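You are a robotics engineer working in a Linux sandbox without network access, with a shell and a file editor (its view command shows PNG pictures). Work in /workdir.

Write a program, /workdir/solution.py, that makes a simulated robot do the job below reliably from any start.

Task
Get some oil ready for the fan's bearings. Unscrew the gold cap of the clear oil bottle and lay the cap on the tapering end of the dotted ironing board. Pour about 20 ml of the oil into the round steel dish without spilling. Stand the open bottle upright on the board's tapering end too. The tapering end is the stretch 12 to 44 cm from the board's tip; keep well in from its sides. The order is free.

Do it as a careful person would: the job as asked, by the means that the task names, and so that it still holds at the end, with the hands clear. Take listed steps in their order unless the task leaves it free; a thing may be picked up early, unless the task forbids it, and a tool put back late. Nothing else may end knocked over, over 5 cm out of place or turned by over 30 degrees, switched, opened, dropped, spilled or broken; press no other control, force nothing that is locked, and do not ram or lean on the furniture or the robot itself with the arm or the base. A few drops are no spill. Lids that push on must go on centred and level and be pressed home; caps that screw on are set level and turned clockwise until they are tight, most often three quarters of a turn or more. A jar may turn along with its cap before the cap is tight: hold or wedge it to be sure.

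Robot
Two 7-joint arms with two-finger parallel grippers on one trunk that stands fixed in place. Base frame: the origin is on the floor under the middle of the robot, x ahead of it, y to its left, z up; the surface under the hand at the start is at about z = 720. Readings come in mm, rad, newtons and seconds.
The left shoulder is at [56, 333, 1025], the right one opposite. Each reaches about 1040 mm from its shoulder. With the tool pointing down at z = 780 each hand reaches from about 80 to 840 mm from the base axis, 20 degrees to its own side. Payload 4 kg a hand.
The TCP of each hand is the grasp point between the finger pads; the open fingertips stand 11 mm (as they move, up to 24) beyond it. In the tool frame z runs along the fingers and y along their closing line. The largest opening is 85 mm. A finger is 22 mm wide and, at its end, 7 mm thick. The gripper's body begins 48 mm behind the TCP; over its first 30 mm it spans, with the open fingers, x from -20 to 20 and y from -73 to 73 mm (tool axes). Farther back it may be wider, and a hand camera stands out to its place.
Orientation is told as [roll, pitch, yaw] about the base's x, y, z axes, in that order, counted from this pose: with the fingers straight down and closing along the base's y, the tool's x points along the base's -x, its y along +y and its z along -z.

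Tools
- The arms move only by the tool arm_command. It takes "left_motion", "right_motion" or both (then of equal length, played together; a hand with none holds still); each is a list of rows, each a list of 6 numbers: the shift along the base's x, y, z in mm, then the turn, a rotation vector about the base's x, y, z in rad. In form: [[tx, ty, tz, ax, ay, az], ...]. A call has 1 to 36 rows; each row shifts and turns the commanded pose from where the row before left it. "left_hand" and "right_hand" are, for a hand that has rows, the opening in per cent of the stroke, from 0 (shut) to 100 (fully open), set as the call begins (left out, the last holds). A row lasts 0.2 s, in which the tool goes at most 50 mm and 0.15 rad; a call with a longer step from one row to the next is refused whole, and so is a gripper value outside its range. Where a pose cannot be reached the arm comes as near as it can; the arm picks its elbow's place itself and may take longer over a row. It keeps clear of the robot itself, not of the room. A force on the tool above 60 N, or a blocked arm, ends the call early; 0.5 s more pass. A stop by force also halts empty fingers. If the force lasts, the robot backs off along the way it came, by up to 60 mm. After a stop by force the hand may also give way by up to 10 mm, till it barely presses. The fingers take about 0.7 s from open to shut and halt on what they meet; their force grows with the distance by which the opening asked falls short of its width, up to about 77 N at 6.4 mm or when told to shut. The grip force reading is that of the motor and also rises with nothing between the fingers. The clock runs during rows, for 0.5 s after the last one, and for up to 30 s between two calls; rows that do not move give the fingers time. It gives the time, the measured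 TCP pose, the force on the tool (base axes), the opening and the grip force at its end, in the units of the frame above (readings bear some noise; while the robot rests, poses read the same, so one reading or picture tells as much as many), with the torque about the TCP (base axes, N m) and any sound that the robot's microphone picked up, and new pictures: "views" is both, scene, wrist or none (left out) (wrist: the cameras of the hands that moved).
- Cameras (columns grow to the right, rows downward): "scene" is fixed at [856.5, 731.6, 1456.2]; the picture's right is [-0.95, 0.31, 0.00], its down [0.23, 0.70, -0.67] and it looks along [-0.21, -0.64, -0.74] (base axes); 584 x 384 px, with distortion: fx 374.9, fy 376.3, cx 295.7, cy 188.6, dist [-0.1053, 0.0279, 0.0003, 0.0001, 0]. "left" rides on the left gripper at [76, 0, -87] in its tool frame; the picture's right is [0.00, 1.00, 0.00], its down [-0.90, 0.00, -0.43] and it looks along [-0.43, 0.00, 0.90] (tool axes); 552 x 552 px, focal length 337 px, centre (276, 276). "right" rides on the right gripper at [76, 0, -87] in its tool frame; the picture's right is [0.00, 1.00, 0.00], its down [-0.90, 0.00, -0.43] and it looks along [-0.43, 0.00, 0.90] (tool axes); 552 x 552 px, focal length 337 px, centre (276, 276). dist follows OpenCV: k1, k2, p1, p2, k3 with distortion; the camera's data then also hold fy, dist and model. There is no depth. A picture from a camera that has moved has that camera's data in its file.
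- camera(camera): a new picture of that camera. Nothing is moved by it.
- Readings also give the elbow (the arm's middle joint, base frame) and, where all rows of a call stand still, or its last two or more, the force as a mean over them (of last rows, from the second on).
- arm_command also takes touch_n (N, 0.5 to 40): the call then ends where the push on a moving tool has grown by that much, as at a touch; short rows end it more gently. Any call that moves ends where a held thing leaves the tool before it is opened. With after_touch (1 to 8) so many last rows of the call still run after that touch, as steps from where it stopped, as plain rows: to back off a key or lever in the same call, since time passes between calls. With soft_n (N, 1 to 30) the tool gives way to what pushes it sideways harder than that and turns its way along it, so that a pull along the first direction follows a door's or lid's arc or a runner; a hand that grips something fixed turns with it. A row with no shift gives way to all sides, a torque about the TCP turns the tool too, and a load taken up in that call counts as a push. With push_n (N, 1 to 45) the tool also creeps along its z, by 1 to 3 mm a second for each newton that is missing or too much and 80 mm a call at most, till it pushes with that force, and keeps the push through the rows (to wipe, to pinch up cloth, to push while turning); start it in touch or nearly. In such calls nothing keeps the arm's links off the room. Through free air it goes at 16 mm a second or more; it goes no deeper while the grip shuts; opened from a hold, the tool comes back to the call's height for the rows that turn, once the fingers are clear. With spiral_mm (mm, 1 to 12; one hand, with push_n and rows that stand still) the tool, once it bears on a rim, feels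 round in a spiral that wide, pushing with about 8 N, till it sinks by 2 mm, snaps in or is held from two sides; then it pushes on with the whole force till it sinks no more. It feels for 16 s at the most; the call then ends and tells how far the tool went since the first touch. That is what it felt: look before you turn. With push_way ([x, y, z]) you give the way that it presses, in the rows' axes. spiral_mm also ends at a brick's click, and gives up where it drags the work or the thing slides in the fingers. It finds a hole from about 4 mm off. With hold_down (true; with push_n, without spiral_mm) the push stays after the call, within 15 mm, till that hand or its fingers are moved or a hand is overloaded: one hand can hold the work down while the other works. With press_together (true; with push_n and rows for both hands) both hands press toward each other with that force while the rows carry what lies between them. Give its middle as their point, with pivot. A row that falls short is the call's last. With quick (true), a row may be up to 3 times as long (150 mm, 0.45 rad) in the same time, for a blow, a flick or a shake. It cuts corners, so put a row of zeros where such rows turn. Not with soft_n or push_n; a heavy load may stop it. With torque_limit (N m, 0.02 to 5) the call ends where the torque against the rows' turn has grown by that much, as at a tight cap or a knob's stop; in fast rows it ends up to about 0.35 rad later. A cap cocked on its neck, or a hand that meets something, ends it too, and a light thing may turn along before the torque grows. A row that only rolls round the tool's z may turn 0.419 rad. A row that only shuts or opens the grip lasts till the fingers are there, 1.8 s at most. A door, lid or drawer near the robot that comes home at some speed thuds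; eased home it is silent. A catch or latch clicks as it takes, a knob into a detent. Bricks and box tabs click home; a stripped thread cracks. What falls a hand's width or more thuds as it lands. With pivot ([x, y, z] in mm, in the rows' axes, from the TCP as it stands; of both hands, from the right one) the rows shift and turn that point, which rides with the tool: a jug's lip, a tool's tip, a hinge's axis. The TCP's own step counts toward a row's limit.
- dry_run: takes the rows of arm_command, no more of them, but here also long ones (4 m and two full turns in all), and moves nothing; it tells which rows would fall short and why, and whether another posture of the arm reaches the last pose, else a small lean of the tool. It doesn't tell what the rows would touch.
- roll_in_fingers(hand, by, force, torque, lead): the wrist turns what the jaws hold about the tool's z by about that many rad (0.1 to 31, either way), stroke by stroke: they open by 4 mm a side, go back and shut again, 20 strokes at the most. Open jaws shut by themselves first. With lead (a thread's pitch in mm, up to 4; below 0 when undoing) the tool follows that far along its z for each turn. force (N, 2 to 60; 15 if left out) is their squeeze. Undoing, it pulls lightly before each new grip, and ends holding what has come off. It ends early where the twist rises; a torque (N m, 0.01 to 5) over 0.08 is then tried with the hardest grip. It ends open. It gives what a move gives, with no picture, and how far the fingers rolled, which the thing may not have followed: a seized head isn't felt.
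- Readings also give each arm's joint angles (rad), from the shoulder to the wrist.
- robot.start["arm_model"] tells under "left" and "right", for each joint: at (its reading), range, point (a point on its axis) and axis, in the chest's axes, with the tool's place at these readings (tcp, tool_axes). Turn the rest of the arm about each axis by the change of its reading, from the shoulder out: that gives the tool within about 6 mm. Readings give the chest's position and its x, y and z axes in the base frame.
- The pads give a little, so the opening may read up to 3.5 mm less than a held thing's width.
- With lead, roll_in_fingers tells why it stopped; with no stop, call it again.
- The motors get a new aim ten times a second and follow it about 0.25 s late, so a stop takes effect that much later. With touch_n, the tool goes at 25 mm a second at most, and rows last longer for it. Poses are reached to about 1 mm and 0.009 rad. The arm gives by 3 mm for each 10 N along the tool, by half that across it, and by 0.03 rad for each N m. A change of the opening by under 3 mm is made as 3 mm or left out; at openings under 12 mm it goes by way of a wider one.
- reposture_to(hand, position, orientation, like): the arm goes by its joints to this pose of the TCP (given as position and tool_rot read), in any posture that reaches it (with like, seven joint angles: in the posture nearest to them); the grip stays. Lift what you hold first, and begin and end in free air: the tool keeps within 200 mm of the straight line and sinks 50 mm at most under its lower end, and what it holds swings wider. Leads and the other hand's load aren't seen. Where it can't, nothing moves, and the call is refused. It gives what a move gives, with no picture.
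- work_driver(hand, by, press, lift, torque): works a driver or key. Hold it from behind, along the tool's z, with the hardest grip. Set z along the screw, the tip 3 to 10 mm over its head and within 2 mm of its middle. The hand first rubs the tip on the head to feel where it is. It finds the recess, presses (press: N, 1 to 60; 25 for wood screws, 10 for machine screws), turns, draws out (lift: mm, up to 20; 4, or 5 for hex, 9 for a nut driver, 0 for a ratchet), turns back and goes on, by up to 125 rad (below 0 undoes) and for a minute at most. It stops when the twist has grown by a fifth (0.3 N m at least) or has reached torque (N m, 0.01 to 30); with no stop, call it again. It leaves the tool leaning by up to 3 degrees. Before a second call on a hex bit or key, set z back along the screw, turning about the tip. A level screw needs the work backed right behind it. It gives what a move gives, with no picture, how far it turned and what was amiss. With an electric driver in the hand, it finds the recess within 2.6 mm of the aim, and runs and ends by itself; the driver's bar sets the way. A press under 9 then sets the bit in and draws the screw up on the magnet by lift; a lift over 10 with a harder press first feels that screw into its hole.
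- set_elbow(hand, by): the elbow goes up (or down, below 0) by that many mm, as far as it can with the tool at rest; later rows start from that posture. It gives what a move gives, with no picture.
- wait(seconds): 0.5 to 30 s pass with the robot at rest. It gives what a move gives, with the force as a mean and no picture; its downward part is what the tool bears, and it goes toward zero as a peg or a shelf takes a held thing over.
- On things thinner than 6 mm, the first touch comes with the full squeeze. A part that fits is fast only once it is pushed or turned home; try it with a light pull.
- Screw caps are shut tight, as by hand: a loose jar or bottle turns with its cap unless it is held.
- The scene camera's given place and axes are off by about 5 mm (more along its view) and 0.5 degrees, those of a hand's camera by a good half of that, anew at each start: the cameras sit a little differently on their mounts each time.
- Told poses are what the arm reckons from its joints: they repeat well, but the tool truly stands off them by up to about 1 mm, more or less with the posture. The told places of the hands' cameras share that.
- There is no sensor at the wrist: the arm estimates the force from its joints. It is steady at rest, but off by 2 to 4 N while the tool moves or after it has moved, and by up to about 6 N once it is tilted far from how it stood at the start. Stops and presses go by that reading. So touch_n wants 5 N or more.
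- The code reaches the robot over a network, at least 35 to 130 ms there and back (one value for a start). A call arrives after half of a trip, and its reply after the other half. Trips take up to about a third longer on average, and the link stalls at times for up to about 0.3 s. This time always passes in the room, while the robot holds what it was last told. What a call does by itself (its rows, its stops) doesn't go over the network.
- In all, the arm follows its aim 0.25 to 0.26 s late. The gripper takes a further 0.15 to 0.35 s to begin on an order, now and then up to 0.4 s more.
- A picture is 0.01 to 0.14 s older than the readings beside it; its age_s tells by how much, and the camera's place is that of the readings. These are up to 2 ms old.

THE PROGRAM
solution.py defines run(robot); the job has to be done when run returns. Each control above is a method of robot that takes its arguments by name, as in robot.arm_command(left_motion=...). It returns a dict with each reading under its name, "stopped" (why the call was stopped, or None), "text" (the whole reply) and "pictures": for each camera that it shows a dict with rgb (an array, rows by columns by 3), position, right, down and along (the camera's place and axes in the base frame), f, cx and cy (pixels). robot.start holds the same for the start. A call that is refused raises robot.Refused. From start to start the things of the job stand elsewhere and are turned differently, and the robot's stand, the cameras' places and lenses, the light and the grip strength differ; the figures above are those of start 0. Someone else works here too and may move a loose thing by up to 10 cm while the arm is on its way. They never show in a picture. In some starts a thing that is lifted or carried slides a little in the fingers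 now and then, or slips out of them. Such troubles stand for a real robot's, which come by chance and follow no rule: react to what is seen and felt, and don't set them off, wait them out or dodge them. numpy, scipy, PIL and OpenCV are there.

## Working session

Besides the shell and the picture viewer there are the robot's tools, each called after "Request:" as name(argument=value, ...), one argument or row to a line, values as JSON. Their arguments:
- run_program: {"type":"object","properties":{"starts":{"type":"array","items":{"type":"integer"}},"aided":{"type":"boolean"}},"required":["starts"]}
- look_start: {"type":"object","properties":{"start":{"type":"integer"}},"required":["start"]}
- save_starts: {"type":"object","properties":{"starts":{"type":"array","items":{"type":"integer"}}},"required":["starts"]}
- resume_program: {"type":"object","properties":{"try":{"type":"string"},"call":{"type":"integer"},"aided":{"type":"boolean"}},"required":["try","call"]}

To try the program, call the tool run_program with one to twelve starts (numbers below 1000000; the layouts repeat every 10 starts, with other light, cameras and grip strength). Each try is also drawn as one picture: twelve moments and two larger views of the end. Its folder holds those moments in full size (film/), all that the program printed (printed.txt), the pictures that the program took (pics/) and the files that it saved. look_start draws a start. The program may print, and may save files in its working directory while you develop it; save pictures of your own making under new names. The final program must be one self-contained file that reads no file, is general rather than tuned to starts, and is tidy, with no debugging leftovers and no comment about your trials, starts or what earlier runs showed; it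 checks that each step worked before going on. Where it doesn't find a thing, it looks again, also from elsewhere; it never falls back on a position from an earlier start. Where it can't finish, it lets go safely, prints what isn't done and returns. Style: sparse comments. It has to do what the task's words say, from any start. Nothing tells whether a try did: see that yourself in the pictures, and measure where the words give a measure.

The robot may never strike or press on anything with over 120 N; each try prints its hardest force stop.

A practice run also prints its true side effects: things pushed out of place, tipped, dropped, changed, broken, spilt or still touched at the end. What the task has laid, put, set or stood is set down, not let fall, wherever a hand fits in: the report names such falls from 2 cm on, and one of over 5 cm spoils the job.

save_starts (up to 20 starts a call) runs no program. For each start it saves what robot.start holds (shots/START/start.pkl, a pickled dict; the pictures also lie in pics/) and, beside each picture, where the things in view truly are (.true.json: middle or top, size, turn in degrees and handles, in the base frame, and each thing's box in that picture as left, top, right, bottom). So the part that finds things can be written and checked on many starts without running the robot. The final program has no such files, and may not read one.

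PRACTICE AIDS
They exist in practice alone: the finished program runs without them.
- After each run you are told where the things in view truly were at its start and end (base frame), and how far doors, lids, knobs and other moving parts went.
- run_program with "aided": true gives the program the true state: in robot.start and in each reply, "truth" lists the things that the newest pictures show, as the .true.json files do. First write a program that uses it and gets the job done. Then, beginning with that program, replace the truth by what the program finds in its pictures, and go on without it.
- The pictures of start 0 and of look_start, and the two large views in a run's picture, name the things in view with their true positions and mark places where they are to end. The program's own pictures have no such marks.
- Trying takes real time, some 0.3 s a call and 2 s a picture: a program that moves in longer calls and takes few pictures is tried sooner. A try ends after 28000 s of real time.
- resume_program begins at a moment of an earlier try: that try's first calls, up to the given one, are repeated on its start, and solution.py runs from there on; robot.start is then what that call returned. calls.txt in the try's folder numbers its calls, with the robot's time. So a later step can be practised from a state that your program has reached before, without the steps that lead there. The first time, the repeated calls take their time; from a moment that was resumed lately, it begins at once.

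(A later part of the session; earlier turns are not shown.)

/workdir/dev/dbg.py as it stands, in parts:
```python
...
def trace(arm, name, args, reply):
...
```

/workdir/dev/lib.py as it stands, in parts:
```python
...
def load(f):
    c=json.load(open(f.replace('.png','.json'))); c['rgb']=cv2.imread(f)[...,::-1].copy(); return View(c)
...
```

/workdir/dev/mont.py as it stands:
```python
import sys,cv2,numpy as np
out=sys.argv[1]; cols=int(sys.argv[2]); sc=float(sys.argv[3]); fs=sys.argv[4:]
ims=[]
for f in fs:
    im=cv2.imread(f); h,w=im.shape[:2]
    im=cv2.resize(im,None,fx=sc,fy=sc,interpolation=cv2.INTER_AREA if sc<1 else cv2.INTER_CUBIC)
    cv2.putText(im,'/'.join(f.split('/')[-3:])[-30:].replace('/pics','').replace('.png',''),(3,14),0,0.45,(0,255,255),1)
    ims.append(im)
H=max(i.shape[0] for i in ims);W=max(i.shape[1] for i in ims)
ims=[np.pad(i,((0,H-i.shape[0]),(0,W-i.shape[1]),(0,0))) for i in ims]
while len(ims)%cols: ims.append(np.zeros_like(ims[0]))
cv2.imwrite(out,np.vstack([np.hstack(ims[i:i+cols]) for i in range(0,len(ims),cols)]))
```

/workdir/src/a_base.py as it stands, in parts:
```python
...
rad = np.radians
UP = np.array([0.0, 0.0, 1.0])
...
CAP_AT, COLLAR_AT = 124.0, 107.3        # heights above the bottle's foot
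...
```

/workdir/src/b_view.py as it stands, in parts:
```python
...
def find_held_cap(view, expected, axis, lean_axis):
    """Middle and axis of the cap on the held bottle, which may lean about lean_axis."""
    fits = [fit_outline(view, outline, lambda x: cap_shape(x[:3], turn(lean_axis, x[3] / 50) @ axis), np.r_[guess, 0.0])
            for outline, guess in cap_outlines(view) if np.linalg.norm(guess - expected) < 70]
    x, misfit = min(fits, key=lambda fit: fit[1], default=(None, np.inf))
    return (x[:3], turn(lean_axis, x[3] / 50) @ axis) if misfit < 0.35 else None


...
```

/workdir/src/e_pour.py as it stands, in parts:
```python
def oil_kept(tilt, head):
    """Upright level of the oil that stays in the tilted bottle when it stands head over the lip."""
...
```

View /workdir/runs/013_start28/film.png

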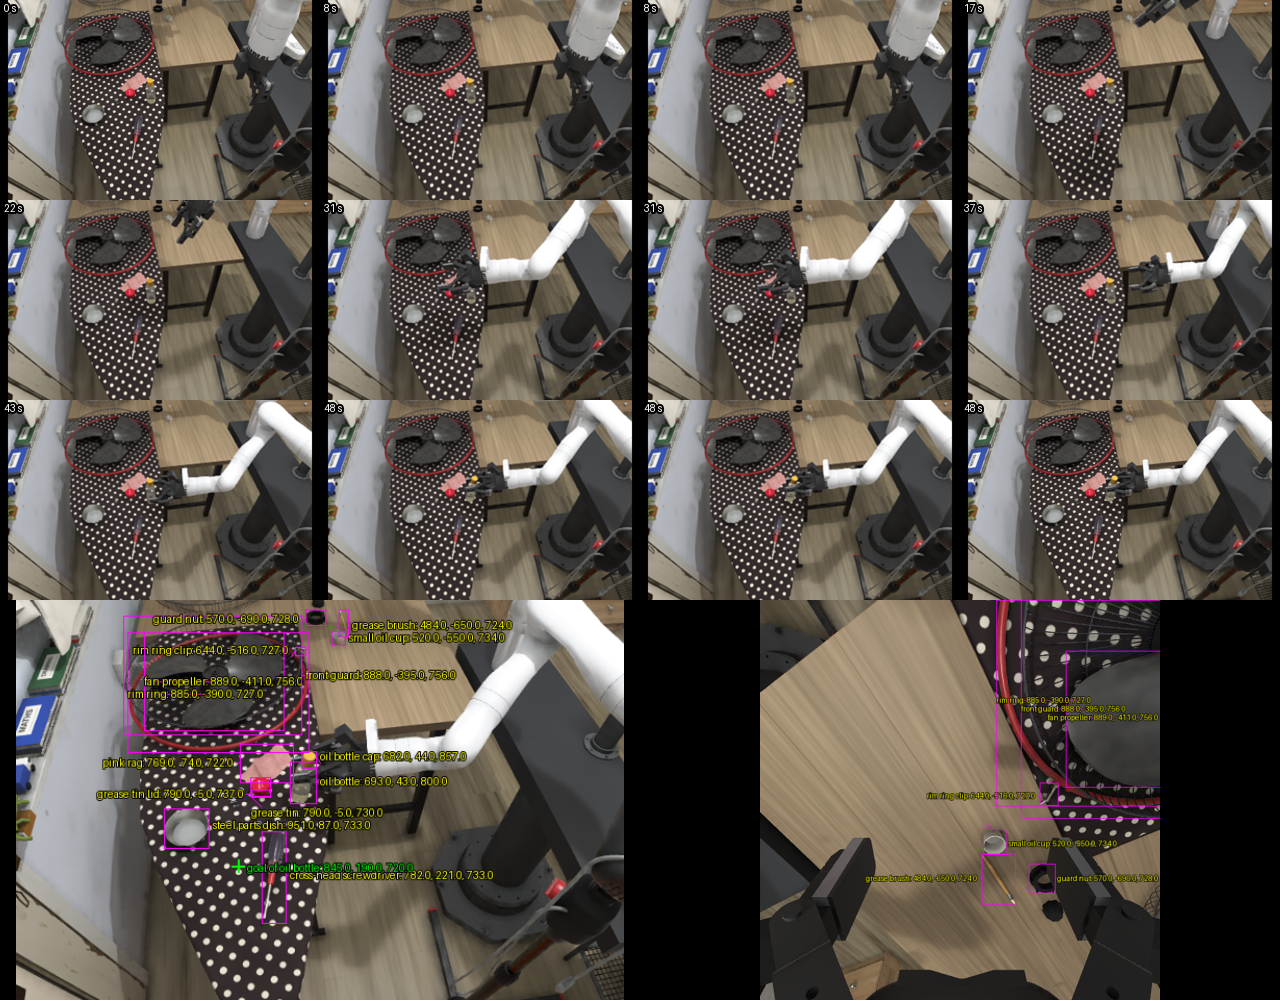

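```bash
cd /workdir; for s in 20 21 22 23 24 25 26 27; do f=$(ls -d runs/01[23]_start$s | tail -1); echo == $s; grep -h "^ *[0-9.]* l" $f/trace.txt | awk '{for(i=1;i<=NF;i++) if($i ~ /^w=/) w=$i; else if ($i ~ /^g=/) g=$i; printf "%s/%s ", substr(w,3), substr(g,3)} END {print ""}' | tr ' ' '\n' | awk -F/ '$1<42{printf "%s ", $0} END{print ""}' | cut -c1-900; done
```

```text
== 20
38.0/59.9 38.0/60.0 38.0/59.7 38.0/60.0 38.0/59.9 38.0/59.9 37.5/59.4 37.5/59.4 37.5/59.2 37.5/59.5 37.5/59.0 37.5/59.7 37.5/59.9 37.5/59.0 37.5/59.4 37.5/58.9 37.5/59.5 37.5/59.0 37.5/58.9 37.5/59.4 37.5/58.8 37.5/59.1 37.5/59.2 37.5/59.5 37.5/59.4 37.5/59.3 37.5/59.2 37.5/58.3 37.5/58.6 37.5/58.1 37.5/58.2 37.5/58.0 37.5/58.8 37.5/58.3 37.5/58.2 37.5/58.5 37.5/57.8 37.5/57.5 37.5/58.3 37.5/58.2 37.5/58.1 37.5/58.4 37.5/58.5 37.5/57.8 37.5/58.3 37.5/58.7 37.5/58.2 37.5/58.3 37.5/59.7 37.5/59.5  
== 21
37.9/63.2 37.9/63.2 37.9/63.3 37.9/62.8 37.9/64.0 37.9/63.3 37.9/63.0 37.9/62.7 37.9/63.2 37.9/62.7 37.9/63.2 37.9/63.0 37.9/62.8 37.9/63.5 37.9/62.8 37.9/62.8 37.9/62.1 37.9/62.4 37.9/62.3 37.9/62.5 37.9/62.1 37.9/62.2 37.9/62.1 37.9/62.2 37.9/61.9 37.9/61.7 37.9/61.7 37.9/62.1 37.9/61.5 37.9/62.2 37.9/62.5 37.6/62.3 37.6/61.9 37.6/61.8 37.6/61.9 37.6/61.8 37.6/61.9 37.6/61.8 37.6/61.6  
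== 22
38.4/75.1 38.4/75.0 38.4/75.2 38.4/75.5 38.4/75.2 38.4/75.3 38.4/75.5 38.4/74.5 38.4/74.5 38.4/74.8 38.4/74.5 38.4/74.3 38.4/74.4 38.4/76.2 38.4/75.2 38.4/74.8 38.4/75.7 38.4/75.2 38.4/75.9 38.4/75.5 38.4/76.1 38.4/75.4 38.4/75.7 38.4/75.2 38.4/75.1 38.4/75.8 38.4/75.4 38.4/75.5 38.4/74.9 38.4/74.6 38.4/75.2 38.4/75.4 38.4/75.0 38.1/71.2 38.1/71.0 38.1/70.8 38.1/71.0 38.1/70.8 38.1/74.9 38.1/75.1 38.1/74.6 38.1/74.2 38.1/74.7 38.1/74.6 38.1/74.4 38.1/74.0 38.1/73.4 38.1/73.5 37.5/73.3 37.5/73.9 37.5/73.9 37.5/73.7 37.5/73.2 37.5/73.7 37.2/72.2 37.2/71.2 37.2/71.6 37.2/71.5 37.2/71.6 37.2/71.7 37.2/71.7 37.2/72.0 37.2/71.4 37.2/72.3 37.2/71.8 37.2/72.0 37.2/75.0 37.2/74.7 37.2/74.8 37.2/75.4 37.2/74.6  
== 23
37.6/59.8 37.6/59.4 37.2/58.8 37.2/58.4 37.2/58.1 37.2/59.0 37.2/58.7 37.2/58.9 37.2/59.3 37.2/59.0 37.2/59.5 37.2/59.3 37.2/59.1 37.2/59.3 37.2/59.4 37.2/59.0 37.2/59.7 37.2/59.2 37.2/59.6 37.2/59.9 37.2/59.1 37.2/58.9 37.2/58.7 37.2/58.8 37.2/59.4 37.2/58.2 37.2/58.6 37.2/58.6 37.2/59.1 37.2/58.4 37.2/58.1 37.2/58.4 37.2/58.9 37.2/58.0 37.2/58.8 37.2/58.9 37.2/58.4 37.2/58.7 37.2/58.8 37.2/58.5 37.2/59.1 37.2/58.3 37.2/59.3 37.2/57.8 37.2/58.2 37.2/58.0 37.2/59.4 37.2/58.9 37.2/59.5 37.2/58.9 37.2/59.5 37.2/59.4 37.2/59.5 37.2/58.9 37.2/59.4  
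== 24
38.5/49.6 38.5/50.1 38.5/49.6 38.0/47.7 38.0/47.1 38.0/47.3 38.0/49.4 37.7/37.5 37.7/37.2 37.7/37.2 37.7/37.7 37.7/37.9 37.7/37.3 37.2/36.2 37.2/36.9 37.2/36.3 37.2/36.5 37.2/37.0 37.2/37.7 37.2/37.7 37.2/37.6 37.2/36.7 37.2/37.0 37.2/36.8 37.2/37.0 37.2/37.0  
== 25
37.6/59.3 37.6/59.6 37.6/58.9 37.6/59.3 37.6/59.6 37.6/59.3 37.6/59.6 37.6/59.6 37.6/59.5 37.6/59.8 37.6/58.9 37.6/59.1 37.6/59.8 37.6/59.2 37.6/59.4 37.6/59.0 37.6/59.2 37.6/59.4 37.6/59.6 37.6/59.0 37.6/59.5 37.6/59.4 37.6/59.7 37.6/58.4 37.6/58.4 37.6/58.1 37.6/58.4 37.6/59.0 37.6/59.2 37.6/58.9 37.6/58.3 37.6/58.7 37.6/58.2 37.6/58.4 37.6/58.7 37.6/58.2 37.6/58.8 37.6/58.5 37.6/58.3 37.6/58.6 37.6/57.9 37.6/58.8 37.6/58.4 37.6/57.9 37.6/58.6  
== 26
38.3/59.4 38.3/59.4 38.3/59.9 38.3/59.6 38.3/59.9 38.3/60.0 38.3/59.5 38.3/59.6 38.3/59.9 38.3/60.1 38.3/59.5 38.1/59.2 38.1/59.2 38.1/59.2 38.1/59.4 38.1/59.6 38.1/59.6 38.1/59.3 38.1/59.3 38.1/59.1 38.1/58.9 38.1/59.7 38.1/58.7 38.1/58.6 38.1/58.8 38.1/59.1 38.1/59.1 38.1/58.5 38.1/58.5 38.1/58.9 38.1/59.0 38.1/58.7 38.1/59.0 38.1/58.2 38.1/58.2 38.1/58.7 38.1/58.9 38.1/58.6 38.1/58.8 38.1/58.5 38.1/58.6 38.1/58.9 38.1/58.5 38.1/58.2 38.1/58.1 38.1/59.3 38.1/58.2 38.1/58.5 38.1/59.0 38.1/58.7 38.1/59.3 38.1/58.9 38.1/57.9 38.1/58.8 38.1/58.5 38.1/59.1 38.1/58.7 38.1/58.1  
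== 27
37.6/44.4 37.6/43.5 37.1/42.6 37.1/42.3 37.1/42.7 37.1/42.8 37.1/42.9 37.1/44.0 37.1/43.9 37.1/43.9 37.1/43.8 37.1/44.0 37.1/43.7 37.1/44.4 37.1/44.2 37.1/43.9  
```

```bash
cd /workdir; python - <<'E'
import re,glob,numpy as np
for d in sorted(glob.glob('runs/01[23]_start*')):
    tr=[l for l in open(d+'/trace.txt') if 'tle [' in l]
    T=np.array([float(l.split()[0]) for l in tr])
    rel=[np.array(re.search(r'tle \[.*?\] tilt (\S+) rel \[(.*?)\]',l).group(2).split(),float) for l in tr]
    g=None
    for l in open(d+'/log.txt'):
        t=float(l.split()[0]); i=np.argmin(abs(T-t))
        if 'gripped' in l: g=rel[i]; 
        if 'SLID' in l or 'UNSEEN' in l: print(d[5:], l.strip()[:60], '| true', (rel[i]-g).round(1))
        if 'level' in l or 'poured' in l: print('      ',l.strip()[:50])
E
```

```text
       155.9 level 34.0 0.07 sw-0.9
       192.5 level 18.9 0.061 sw-0.9
       192.5 poured [95.2 95. ] 15.3 sw-0.9
       228.8 level 13.8 0.046 sw-0.9
       228.8 poured [96.2 96.3] 20.6 sw-0.9
012_start23 51.2 UNSEEN  sw-1.2 | true [-36.9   0.1   0.9]
012_start23 54.9 UNSEEN  sw-1.1 | true [-37.1   1.1   0. ]
013_start20 132.6 SLID [-0.4 -0.1  1. ] -0.0 sw-0.9 | true [-0.6 -0.6  0.4]
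       185.8 level 34.7 0.095 sw-1.0
       225.8 level 20.6 0.081 sw-0.9
       225.8 poured [95.  94.9] 14.3 sw-0.9
013_start20 264.2 SLID [-0.5 -0.3  1.2] -0.5 sw-0.9 | true [0.1 0.  0.6]
       271.8 level 15.9 0.067 sw-0.9
       271.8 poured [96.3 96.1] 19.2 sw-0.9
013_start22 129.8 SLID [ 0.7  0.6 -0.9] 0.0 sw-0.9 | true [ 0.1  0.8 -0.5]
013_start22 149.8 SLID [-1.   0.   1.3] -0.1 sw-0.9 | true [ 0.6  0.9 -0.1]
013_start22 158.3 SLID [ 0.8 -0.1 -1.7] -0.3 sw-0.9 | true [ 0.8  0.6 -0.2]
       202.3 level 33.2 0.066 sw-0.9
013_start22 204.2 SLID [-1.  -0.3  0.6] 0.0 sw-0.9 | true [-0.4  0.   0. ]
013_start22 221.2 SLID [-0.5 -0.2 -2.6] -0.8 sw-0.8 | true [-0.9  0.  -1.4]
       274.1 level 17.7 0.054 sw-0.9
       274.1 poured [95.4 95.1] 15.8 sw-0.9
013_start22 278.3 UNSEEN  sw-0.8 | true [-1.3  0.4 -0.7]
013_start22 305.0 SLID [-0.8 -0.3 -0.7] -0.1 sw-0.9 | true [-1.6  0.7 -0.6]
       328.3 level 13.7 0.051 sw-0.9
       328.3 poured [96.3 96.2] 19.9 sw-0.9
013_start23 53.7 SLID [-1.8 -0.4 -1.3] 0.1 sw-1.1 | true [-1.7  0.5 -1.4]
       182.0 level 32.5 0.074 sw-1.2
       221.7 level 18.7 0.057 sw-1.2
       221.7 poured [95.6 95. ] 14.0 sw-1.2
013_start23 252.2 SLID [-2.7 -0.3 -4.2] -1.9 sw-1.2 | true [-2.7  0.  -3.8]
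013_start23 266.0 SLID [-1.3  0.2 -2.3] -1.2 sw-1.2 | true [-1.4  0.6 -1.7]
       288.8 level 12.6 0.041 sw-1.2
       288.8 poured [96.9 97.1] 20.3 sw-1.2
013_start24 62.3 SLID [-0.1 -0.1 -1.4] 0.9 sw-0.9 | true [-0.2 -0.2 -1.3]
013_start24 123.7 SLID [-1.1 -0.2  0.4] -0.3 sw-0.9 | true [ 0.5 -0.5 -0.5]
013_start24 142.2 SLID [-5.   0.1 -3.5] -2.3 sw-0.9 | true [-4.3 -0.3 -2. ]
013_start24 184.1 SLID [-6.1  0.1 -5.4] -3.6 sw-0.9 | true [-6.4  0.6 -2.6]
       172.8 level 33.9 0.084 sw-0.9
       214.2 level 18.1 0.05 sw-0.9
       214.2 poured [95.2 95.2] 16.1 sw-0.9
       253.8 level 14.5 0.051 sw-0.9
       253.8 poured [96.1 96.1] 19.8 sw-0.9
       171.2 level 34.4 0.106 sw-0.9
       212.6 level 18.8 0.086 sw-0.9
       212.6 poured [95.1 95.4] 15.9 sw-0.9
       253.7 level 18.8 0.064 sw-0.9
       253.7 poured [96.  95.6] 15.9 sw-0.9
       295.9 level 13.5 0.089 sw-0.9
       295.9 poured [96.9 97.2] 21.2 sw-0.9
013_start27 54.7 SLID [-4.  -0.9 -3.4] 0.4 sw-1.1 | true [-4.   0.3 -1.7]
013_start27 72.0 SLID [-2.6  0.  -3.2] 0.3 sw-1.1 | true [-3.1 -0.2 -0.8]
```

```bash
cd /workdir; cat runs/012_start23/log.txt; tail -8 runs/012_start23/trace.txt | cut -c1-220; ls runs/012_start23/pics | grep png | tail -4; cat runs/011_start23/log.txt | head; cat dev/lib.py
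```

```text
 34.5 survey [814.7 508.9 720. ] [934.2 218.  720. ] 0.85 [array([681.7, 107.1, 844. ]), array([683.8, 112.2, 844. ])] sw-0.9
 48.6 gripped [-2.9 -2.   0.6] [-65.2   0.   20.7] 0.4 sw-1.2
 48.6 work place [ 685. -118.  720.] 41.5 sw-1.2
 51.2 UNSEEN  sw-1.2
 54.9 UNSEEN  sw-1.1
  42.9 l arm_co n=3 p=[622.4, 103.2, 800.4] w=85.1 g=0.1 F=[1.3, -0.6, 4.1]  | tle [682.0, 112.0, 786.0] tilt 0 rel [-1.7 -3.1 61.8] | cap [682.0, 112.0, 844.0] tilt 0 rel [ 470.6 -128.4  176.2]
  44.4 l arm_co n=3 p=[646.1, 106.9, 794.0] w=85.1 g=0.0 F=[1.0, -1.4, 1.4]  | tle [682.0, 112.0, 786.0] tilt 0 rel [-0.2 -1.6 37.1] | cap [682.0, 112.0, 844.0] tilt 0 rel [ 470.7 -128.4  176.2]
  46.0 l arm_co n=3 p=[673.7, 108.5, 787.7] w=85.1 g=0.1 F=[0.1, -0.7, 1.5]  | tle [682.0, 112.0, 786.0] tilt 0 rel [ 0.1 -2.7  8.8] | cap [682.0, 112.0, 844.0] tilt 0 rel [ 470.7 -128.4  176.2]
  48.6 l arm_co n=1 p=[673.7, 108.8, 788.1] w=37.6 g=59.9 F=[1.4, 0.6, 2.4]  | tle [682.0, 111.0, 787.0] tilt 1 rel [ 0.7 -1.4  8.5] | cap [683.0, 110.0, 845.0] tilt 1 rel [ 469.4 -126.6  175.1]
  51.2 l arm_co n=6 p=[674.4, 108.4, 833.4] w=37.2 g=58.7 F=[1.6, -0.8, 2.1]  | tle [676.0, 110.0, 796.0] tilt 12 rel [-36.2  -1.3   9.4] | cap [664.0, 109.0, 853.0] tilt 12 rel [ 459.1 -142.2  167.4]
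  54.9 l arm_co n=14 p=[679.3, -111.7, 832.4] w=37.2 g=58.7 F=[2.5, 0.4, 0.6]  | tle [680.0, -112.0, 795.0] tilt 12 rel [-36.4  -0.3   8.5] | cap [672.0, -103.0, 851.0] tilt 12 rel [279.1 -30.3 169. ]
  56.5 l arm_co n=4 p=[682.7, -115.2, 825.3] w=37.2 g=58.3 F=[-0.1, 3.9, 25.4]  | tle [683.0, -115.0, 788.0] tilt 10 rel [-36.6  -0.3   7.1] | cap [676.0, -108.0, 845.0] tilt 10 rel [277.2 -23.8 175.4]
  58.2 l arm_co n=3 p=[685.3, -116.9, 825.2] w=37.2 g=58.0 F=[1.1, 1.1, 4.8] stopped in row 3 (left hand): the arm was blocked; the commanded pose is now the measured one | tle [685.0, -117.0, 788.0] tilt 8 rel [-36.7   
028_left.png
030_left.png
033_left.png
035_left.png
 37.1 survey [814.5 508.9 720. ] [934.5 217.5 720. ] 0.86 [array([681.4, 106.9, 844. ]), array([682.9, 111.8, 844. ])] sw-0.9
 50.9 gripped [-2.8 -1.1  0.6] [-65.4  -0.   20.2] 0.4 sw-1.2
 50.9 work place [ 684. -117.  720.] 40.8 sw-1.2
 60.6 set down True [ 684.1 -118.1  720.2] [3.5 0.7 1.6] sw-1.2
 71.2 sight [ 686.3 -119.6   -1.2   -1.1] [-1.2 -1.1  5.9] [ 0.3 -0.5  2.5] [-0.2 -0.  -0.1 -0.2  0.2  0.2] sw-1.2
100.2 roll it has come off its thread and is still held [-0.3  1.4 18.3] 23.9 60.5 sw-1.2
117.2 cap up [ 0.1 -0.9  2.8] 24.3 35.8 sw-1.1
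127.3 SLID [-8.1  0.1 -9.3] -6.0 sw-1.2
130.6 overlook [933.7 218.7 720. ] 0.82 sw-1.2
import glob,json,cv2,numpy as np
for _f in sorted(glob.glob('/workdir/src/[a-z]_*.py')): exec(compile(open(_f).read(),_f,'exec'))
def load(f):
    c=json.load(open(f.replace('.png','.json'))); c['rgb']=cv2.imread(f)[...,::-1].copy(); return View(c)
def truth(s):
    return {t['name']:t for t in json.load(open(f'/workdir/shots/{s%10}/pics/000_scene.true.json'))['things']}
np.set_printoptions(precision=1,suppress=True,linewidth=200)
```

```bash
cd /workdir; cat > dev/t13.py <<'E'
from lib import *
for f in ('030','033','035'):
    v=load(f'/workdir/runs/012_start23/pics/{f}_left.png')
    z=v.axes[2]; y=v.axes[0]; 
    # tool axes from camera axes
    C=np.array([[0,1,0],[-0.9,0,-0.43],[-0.43,0,0.9]]); C/=np.linalg.norm(C,axis=1)[:,None]
    R=v.axes.T@C
    p=v.position-R@[76,0,-87]
    spine=R.T@UP; foot=np.array([-65.2,0,20.7])
    s=find_held_cap(v,p+R@(foot+CAP_AT*spine),R@spine,R[:,1])
    print(p,s)
E
cd dev; python t13.py; python mont.py /tmp/m.png 3 0.8 ../runs/012_start23/pics/03{0,3,5}_left.png
```

```text
[673.8 108.4 789.3] (array([680.5, 107.8, 847. ]), array([0., 0., 1.]))
[674.2 108.5 834.4] (array([661. , 106.5, 855.4]), array([-0.3, -0. ,  1. ]))
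[ 679.3 -112.2  833.5] (array([ 669.3, -103.2,  854.6]), array([-0.2,  0.2,  1. ]))
```

View /tmp/m.png

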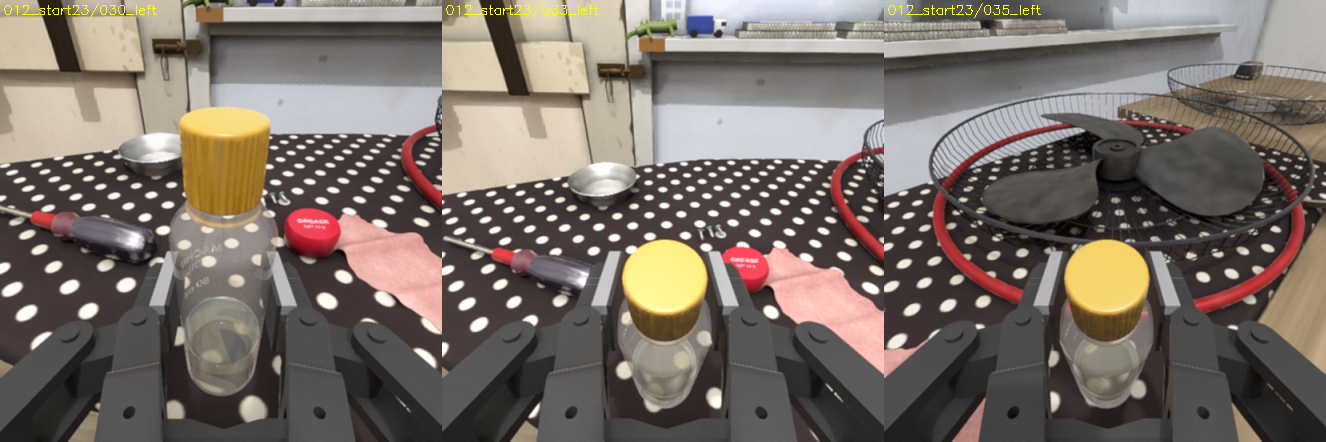

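```bash
cd /workdir; grep -h "dish at pour" runs/01[23]*/log.txt | cut -c1-60; cat > dev/t14.py <<'E'
from lib import *
D=[(95.0,18.9),(96.3,13.8),(94.9,20.6),(96.1,15.9),(95.1,17.7),(96.2,13.7),(95.0,18.7),(97.1,12.6),(95.2,18.1),(96.1,14.5),(95.4,18.8),(95.6,18.8),(97.2,13.5)]
for h in (4.6,5,5.4,5.8,6.2): print(h,np.array([oil_kept(rad(a),h)-l for a,l in D]))
for a in range(60,104,2): print(a,round(oil_kept(rad(a),0),1),round(oil_kept(rad(a),5.7),1))
E
cd dev; python t14.py
```

```text
164.6 dish at pour [18.  6.  0.] 0.47 sw-0.3
200.9 dish at pour [18.2  5.3  0. ] 0.41 sw-0.4
194.8 dish at pour [ 1.5 -1.7  0. ] 0.9 sw-0.3
234.8 dish at pour [ 1.4 -1.6  0. ] 0.89 sw-0.3
242.9 dish at pour [-3.2 -3.4  0. ] 0.89 sw-0.3
282.9 dish at pour [-3.2 -2.7  0. ] 0.9 sw-0.2
190.6 dish at pour [-3.  -2.5  0. ] 0.82 sw-0.5
230.1 dish at pour [-3.  -3.5  0. ] 0.81 sw-0.6
182.8 dish at pour [-6.2 -1.   0. ] 0.88 sw-0.3
222.8 dish at pour [-6.8 -0.5  0. ] 0.88 sw-0.3
180.8 dish at pour [ 2. -5.  0.] 0.85 sw-0.3
221.7 dish at pour [ 0. -6.  0.] 0.86 sw-0.3
263.3 dish at pour [ 2.5 -4.5  0. ] 0.86 sw-0.3
4.6 [-2.7 -2.2 -4.1 -3.7 -1.9 -1.8 -2.5 -3.1 -2.7 -2.3 -4.1 -4.9 -4.3]
5 [-1.4 -1.  -2.7 -2.5 -0.6 -0.6 -1.2 -2.1 -1.4 -1.1 -2.9 -3.6 -3.3]
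5.4 [-0.1  0.1 -1.4 -1.3  0.7  0.6  0.1 -1.1 -0.1  0.1 -1.6 -2.3 -2.3]
5.8 [ 1.3  1.4 -0.  -0.   2.1  1.8  1.5 -0.   1.3  1.4 -0.2 -1.  -1.2]
6.2 [ 2.7  2.6  1.4  1.3  3.5  3.1  2.9  1.1  2.6  2.7  1.1  0.3 -0.1]
60 103.7 107.1
62 102.7 106.9
64 101.5 106.6
66 100.1 106.0
68 98.3 105.2
70 96.1 104.1
72 93.4 102.6
74 90.0 100.8
76 85.5 98.3
78 79.4 94.9
80 71.2 90.1
82 61.7 82.9
84 51.6 73.9
86 41.4 64.0
88 31.4 53.8
90 22.0 43.5
92 13.5 33.5
94 6.7 24.1
96 3.0 15.9
98 1.4 10.0
100 0.5 6.5
102 0.2 4.3
```

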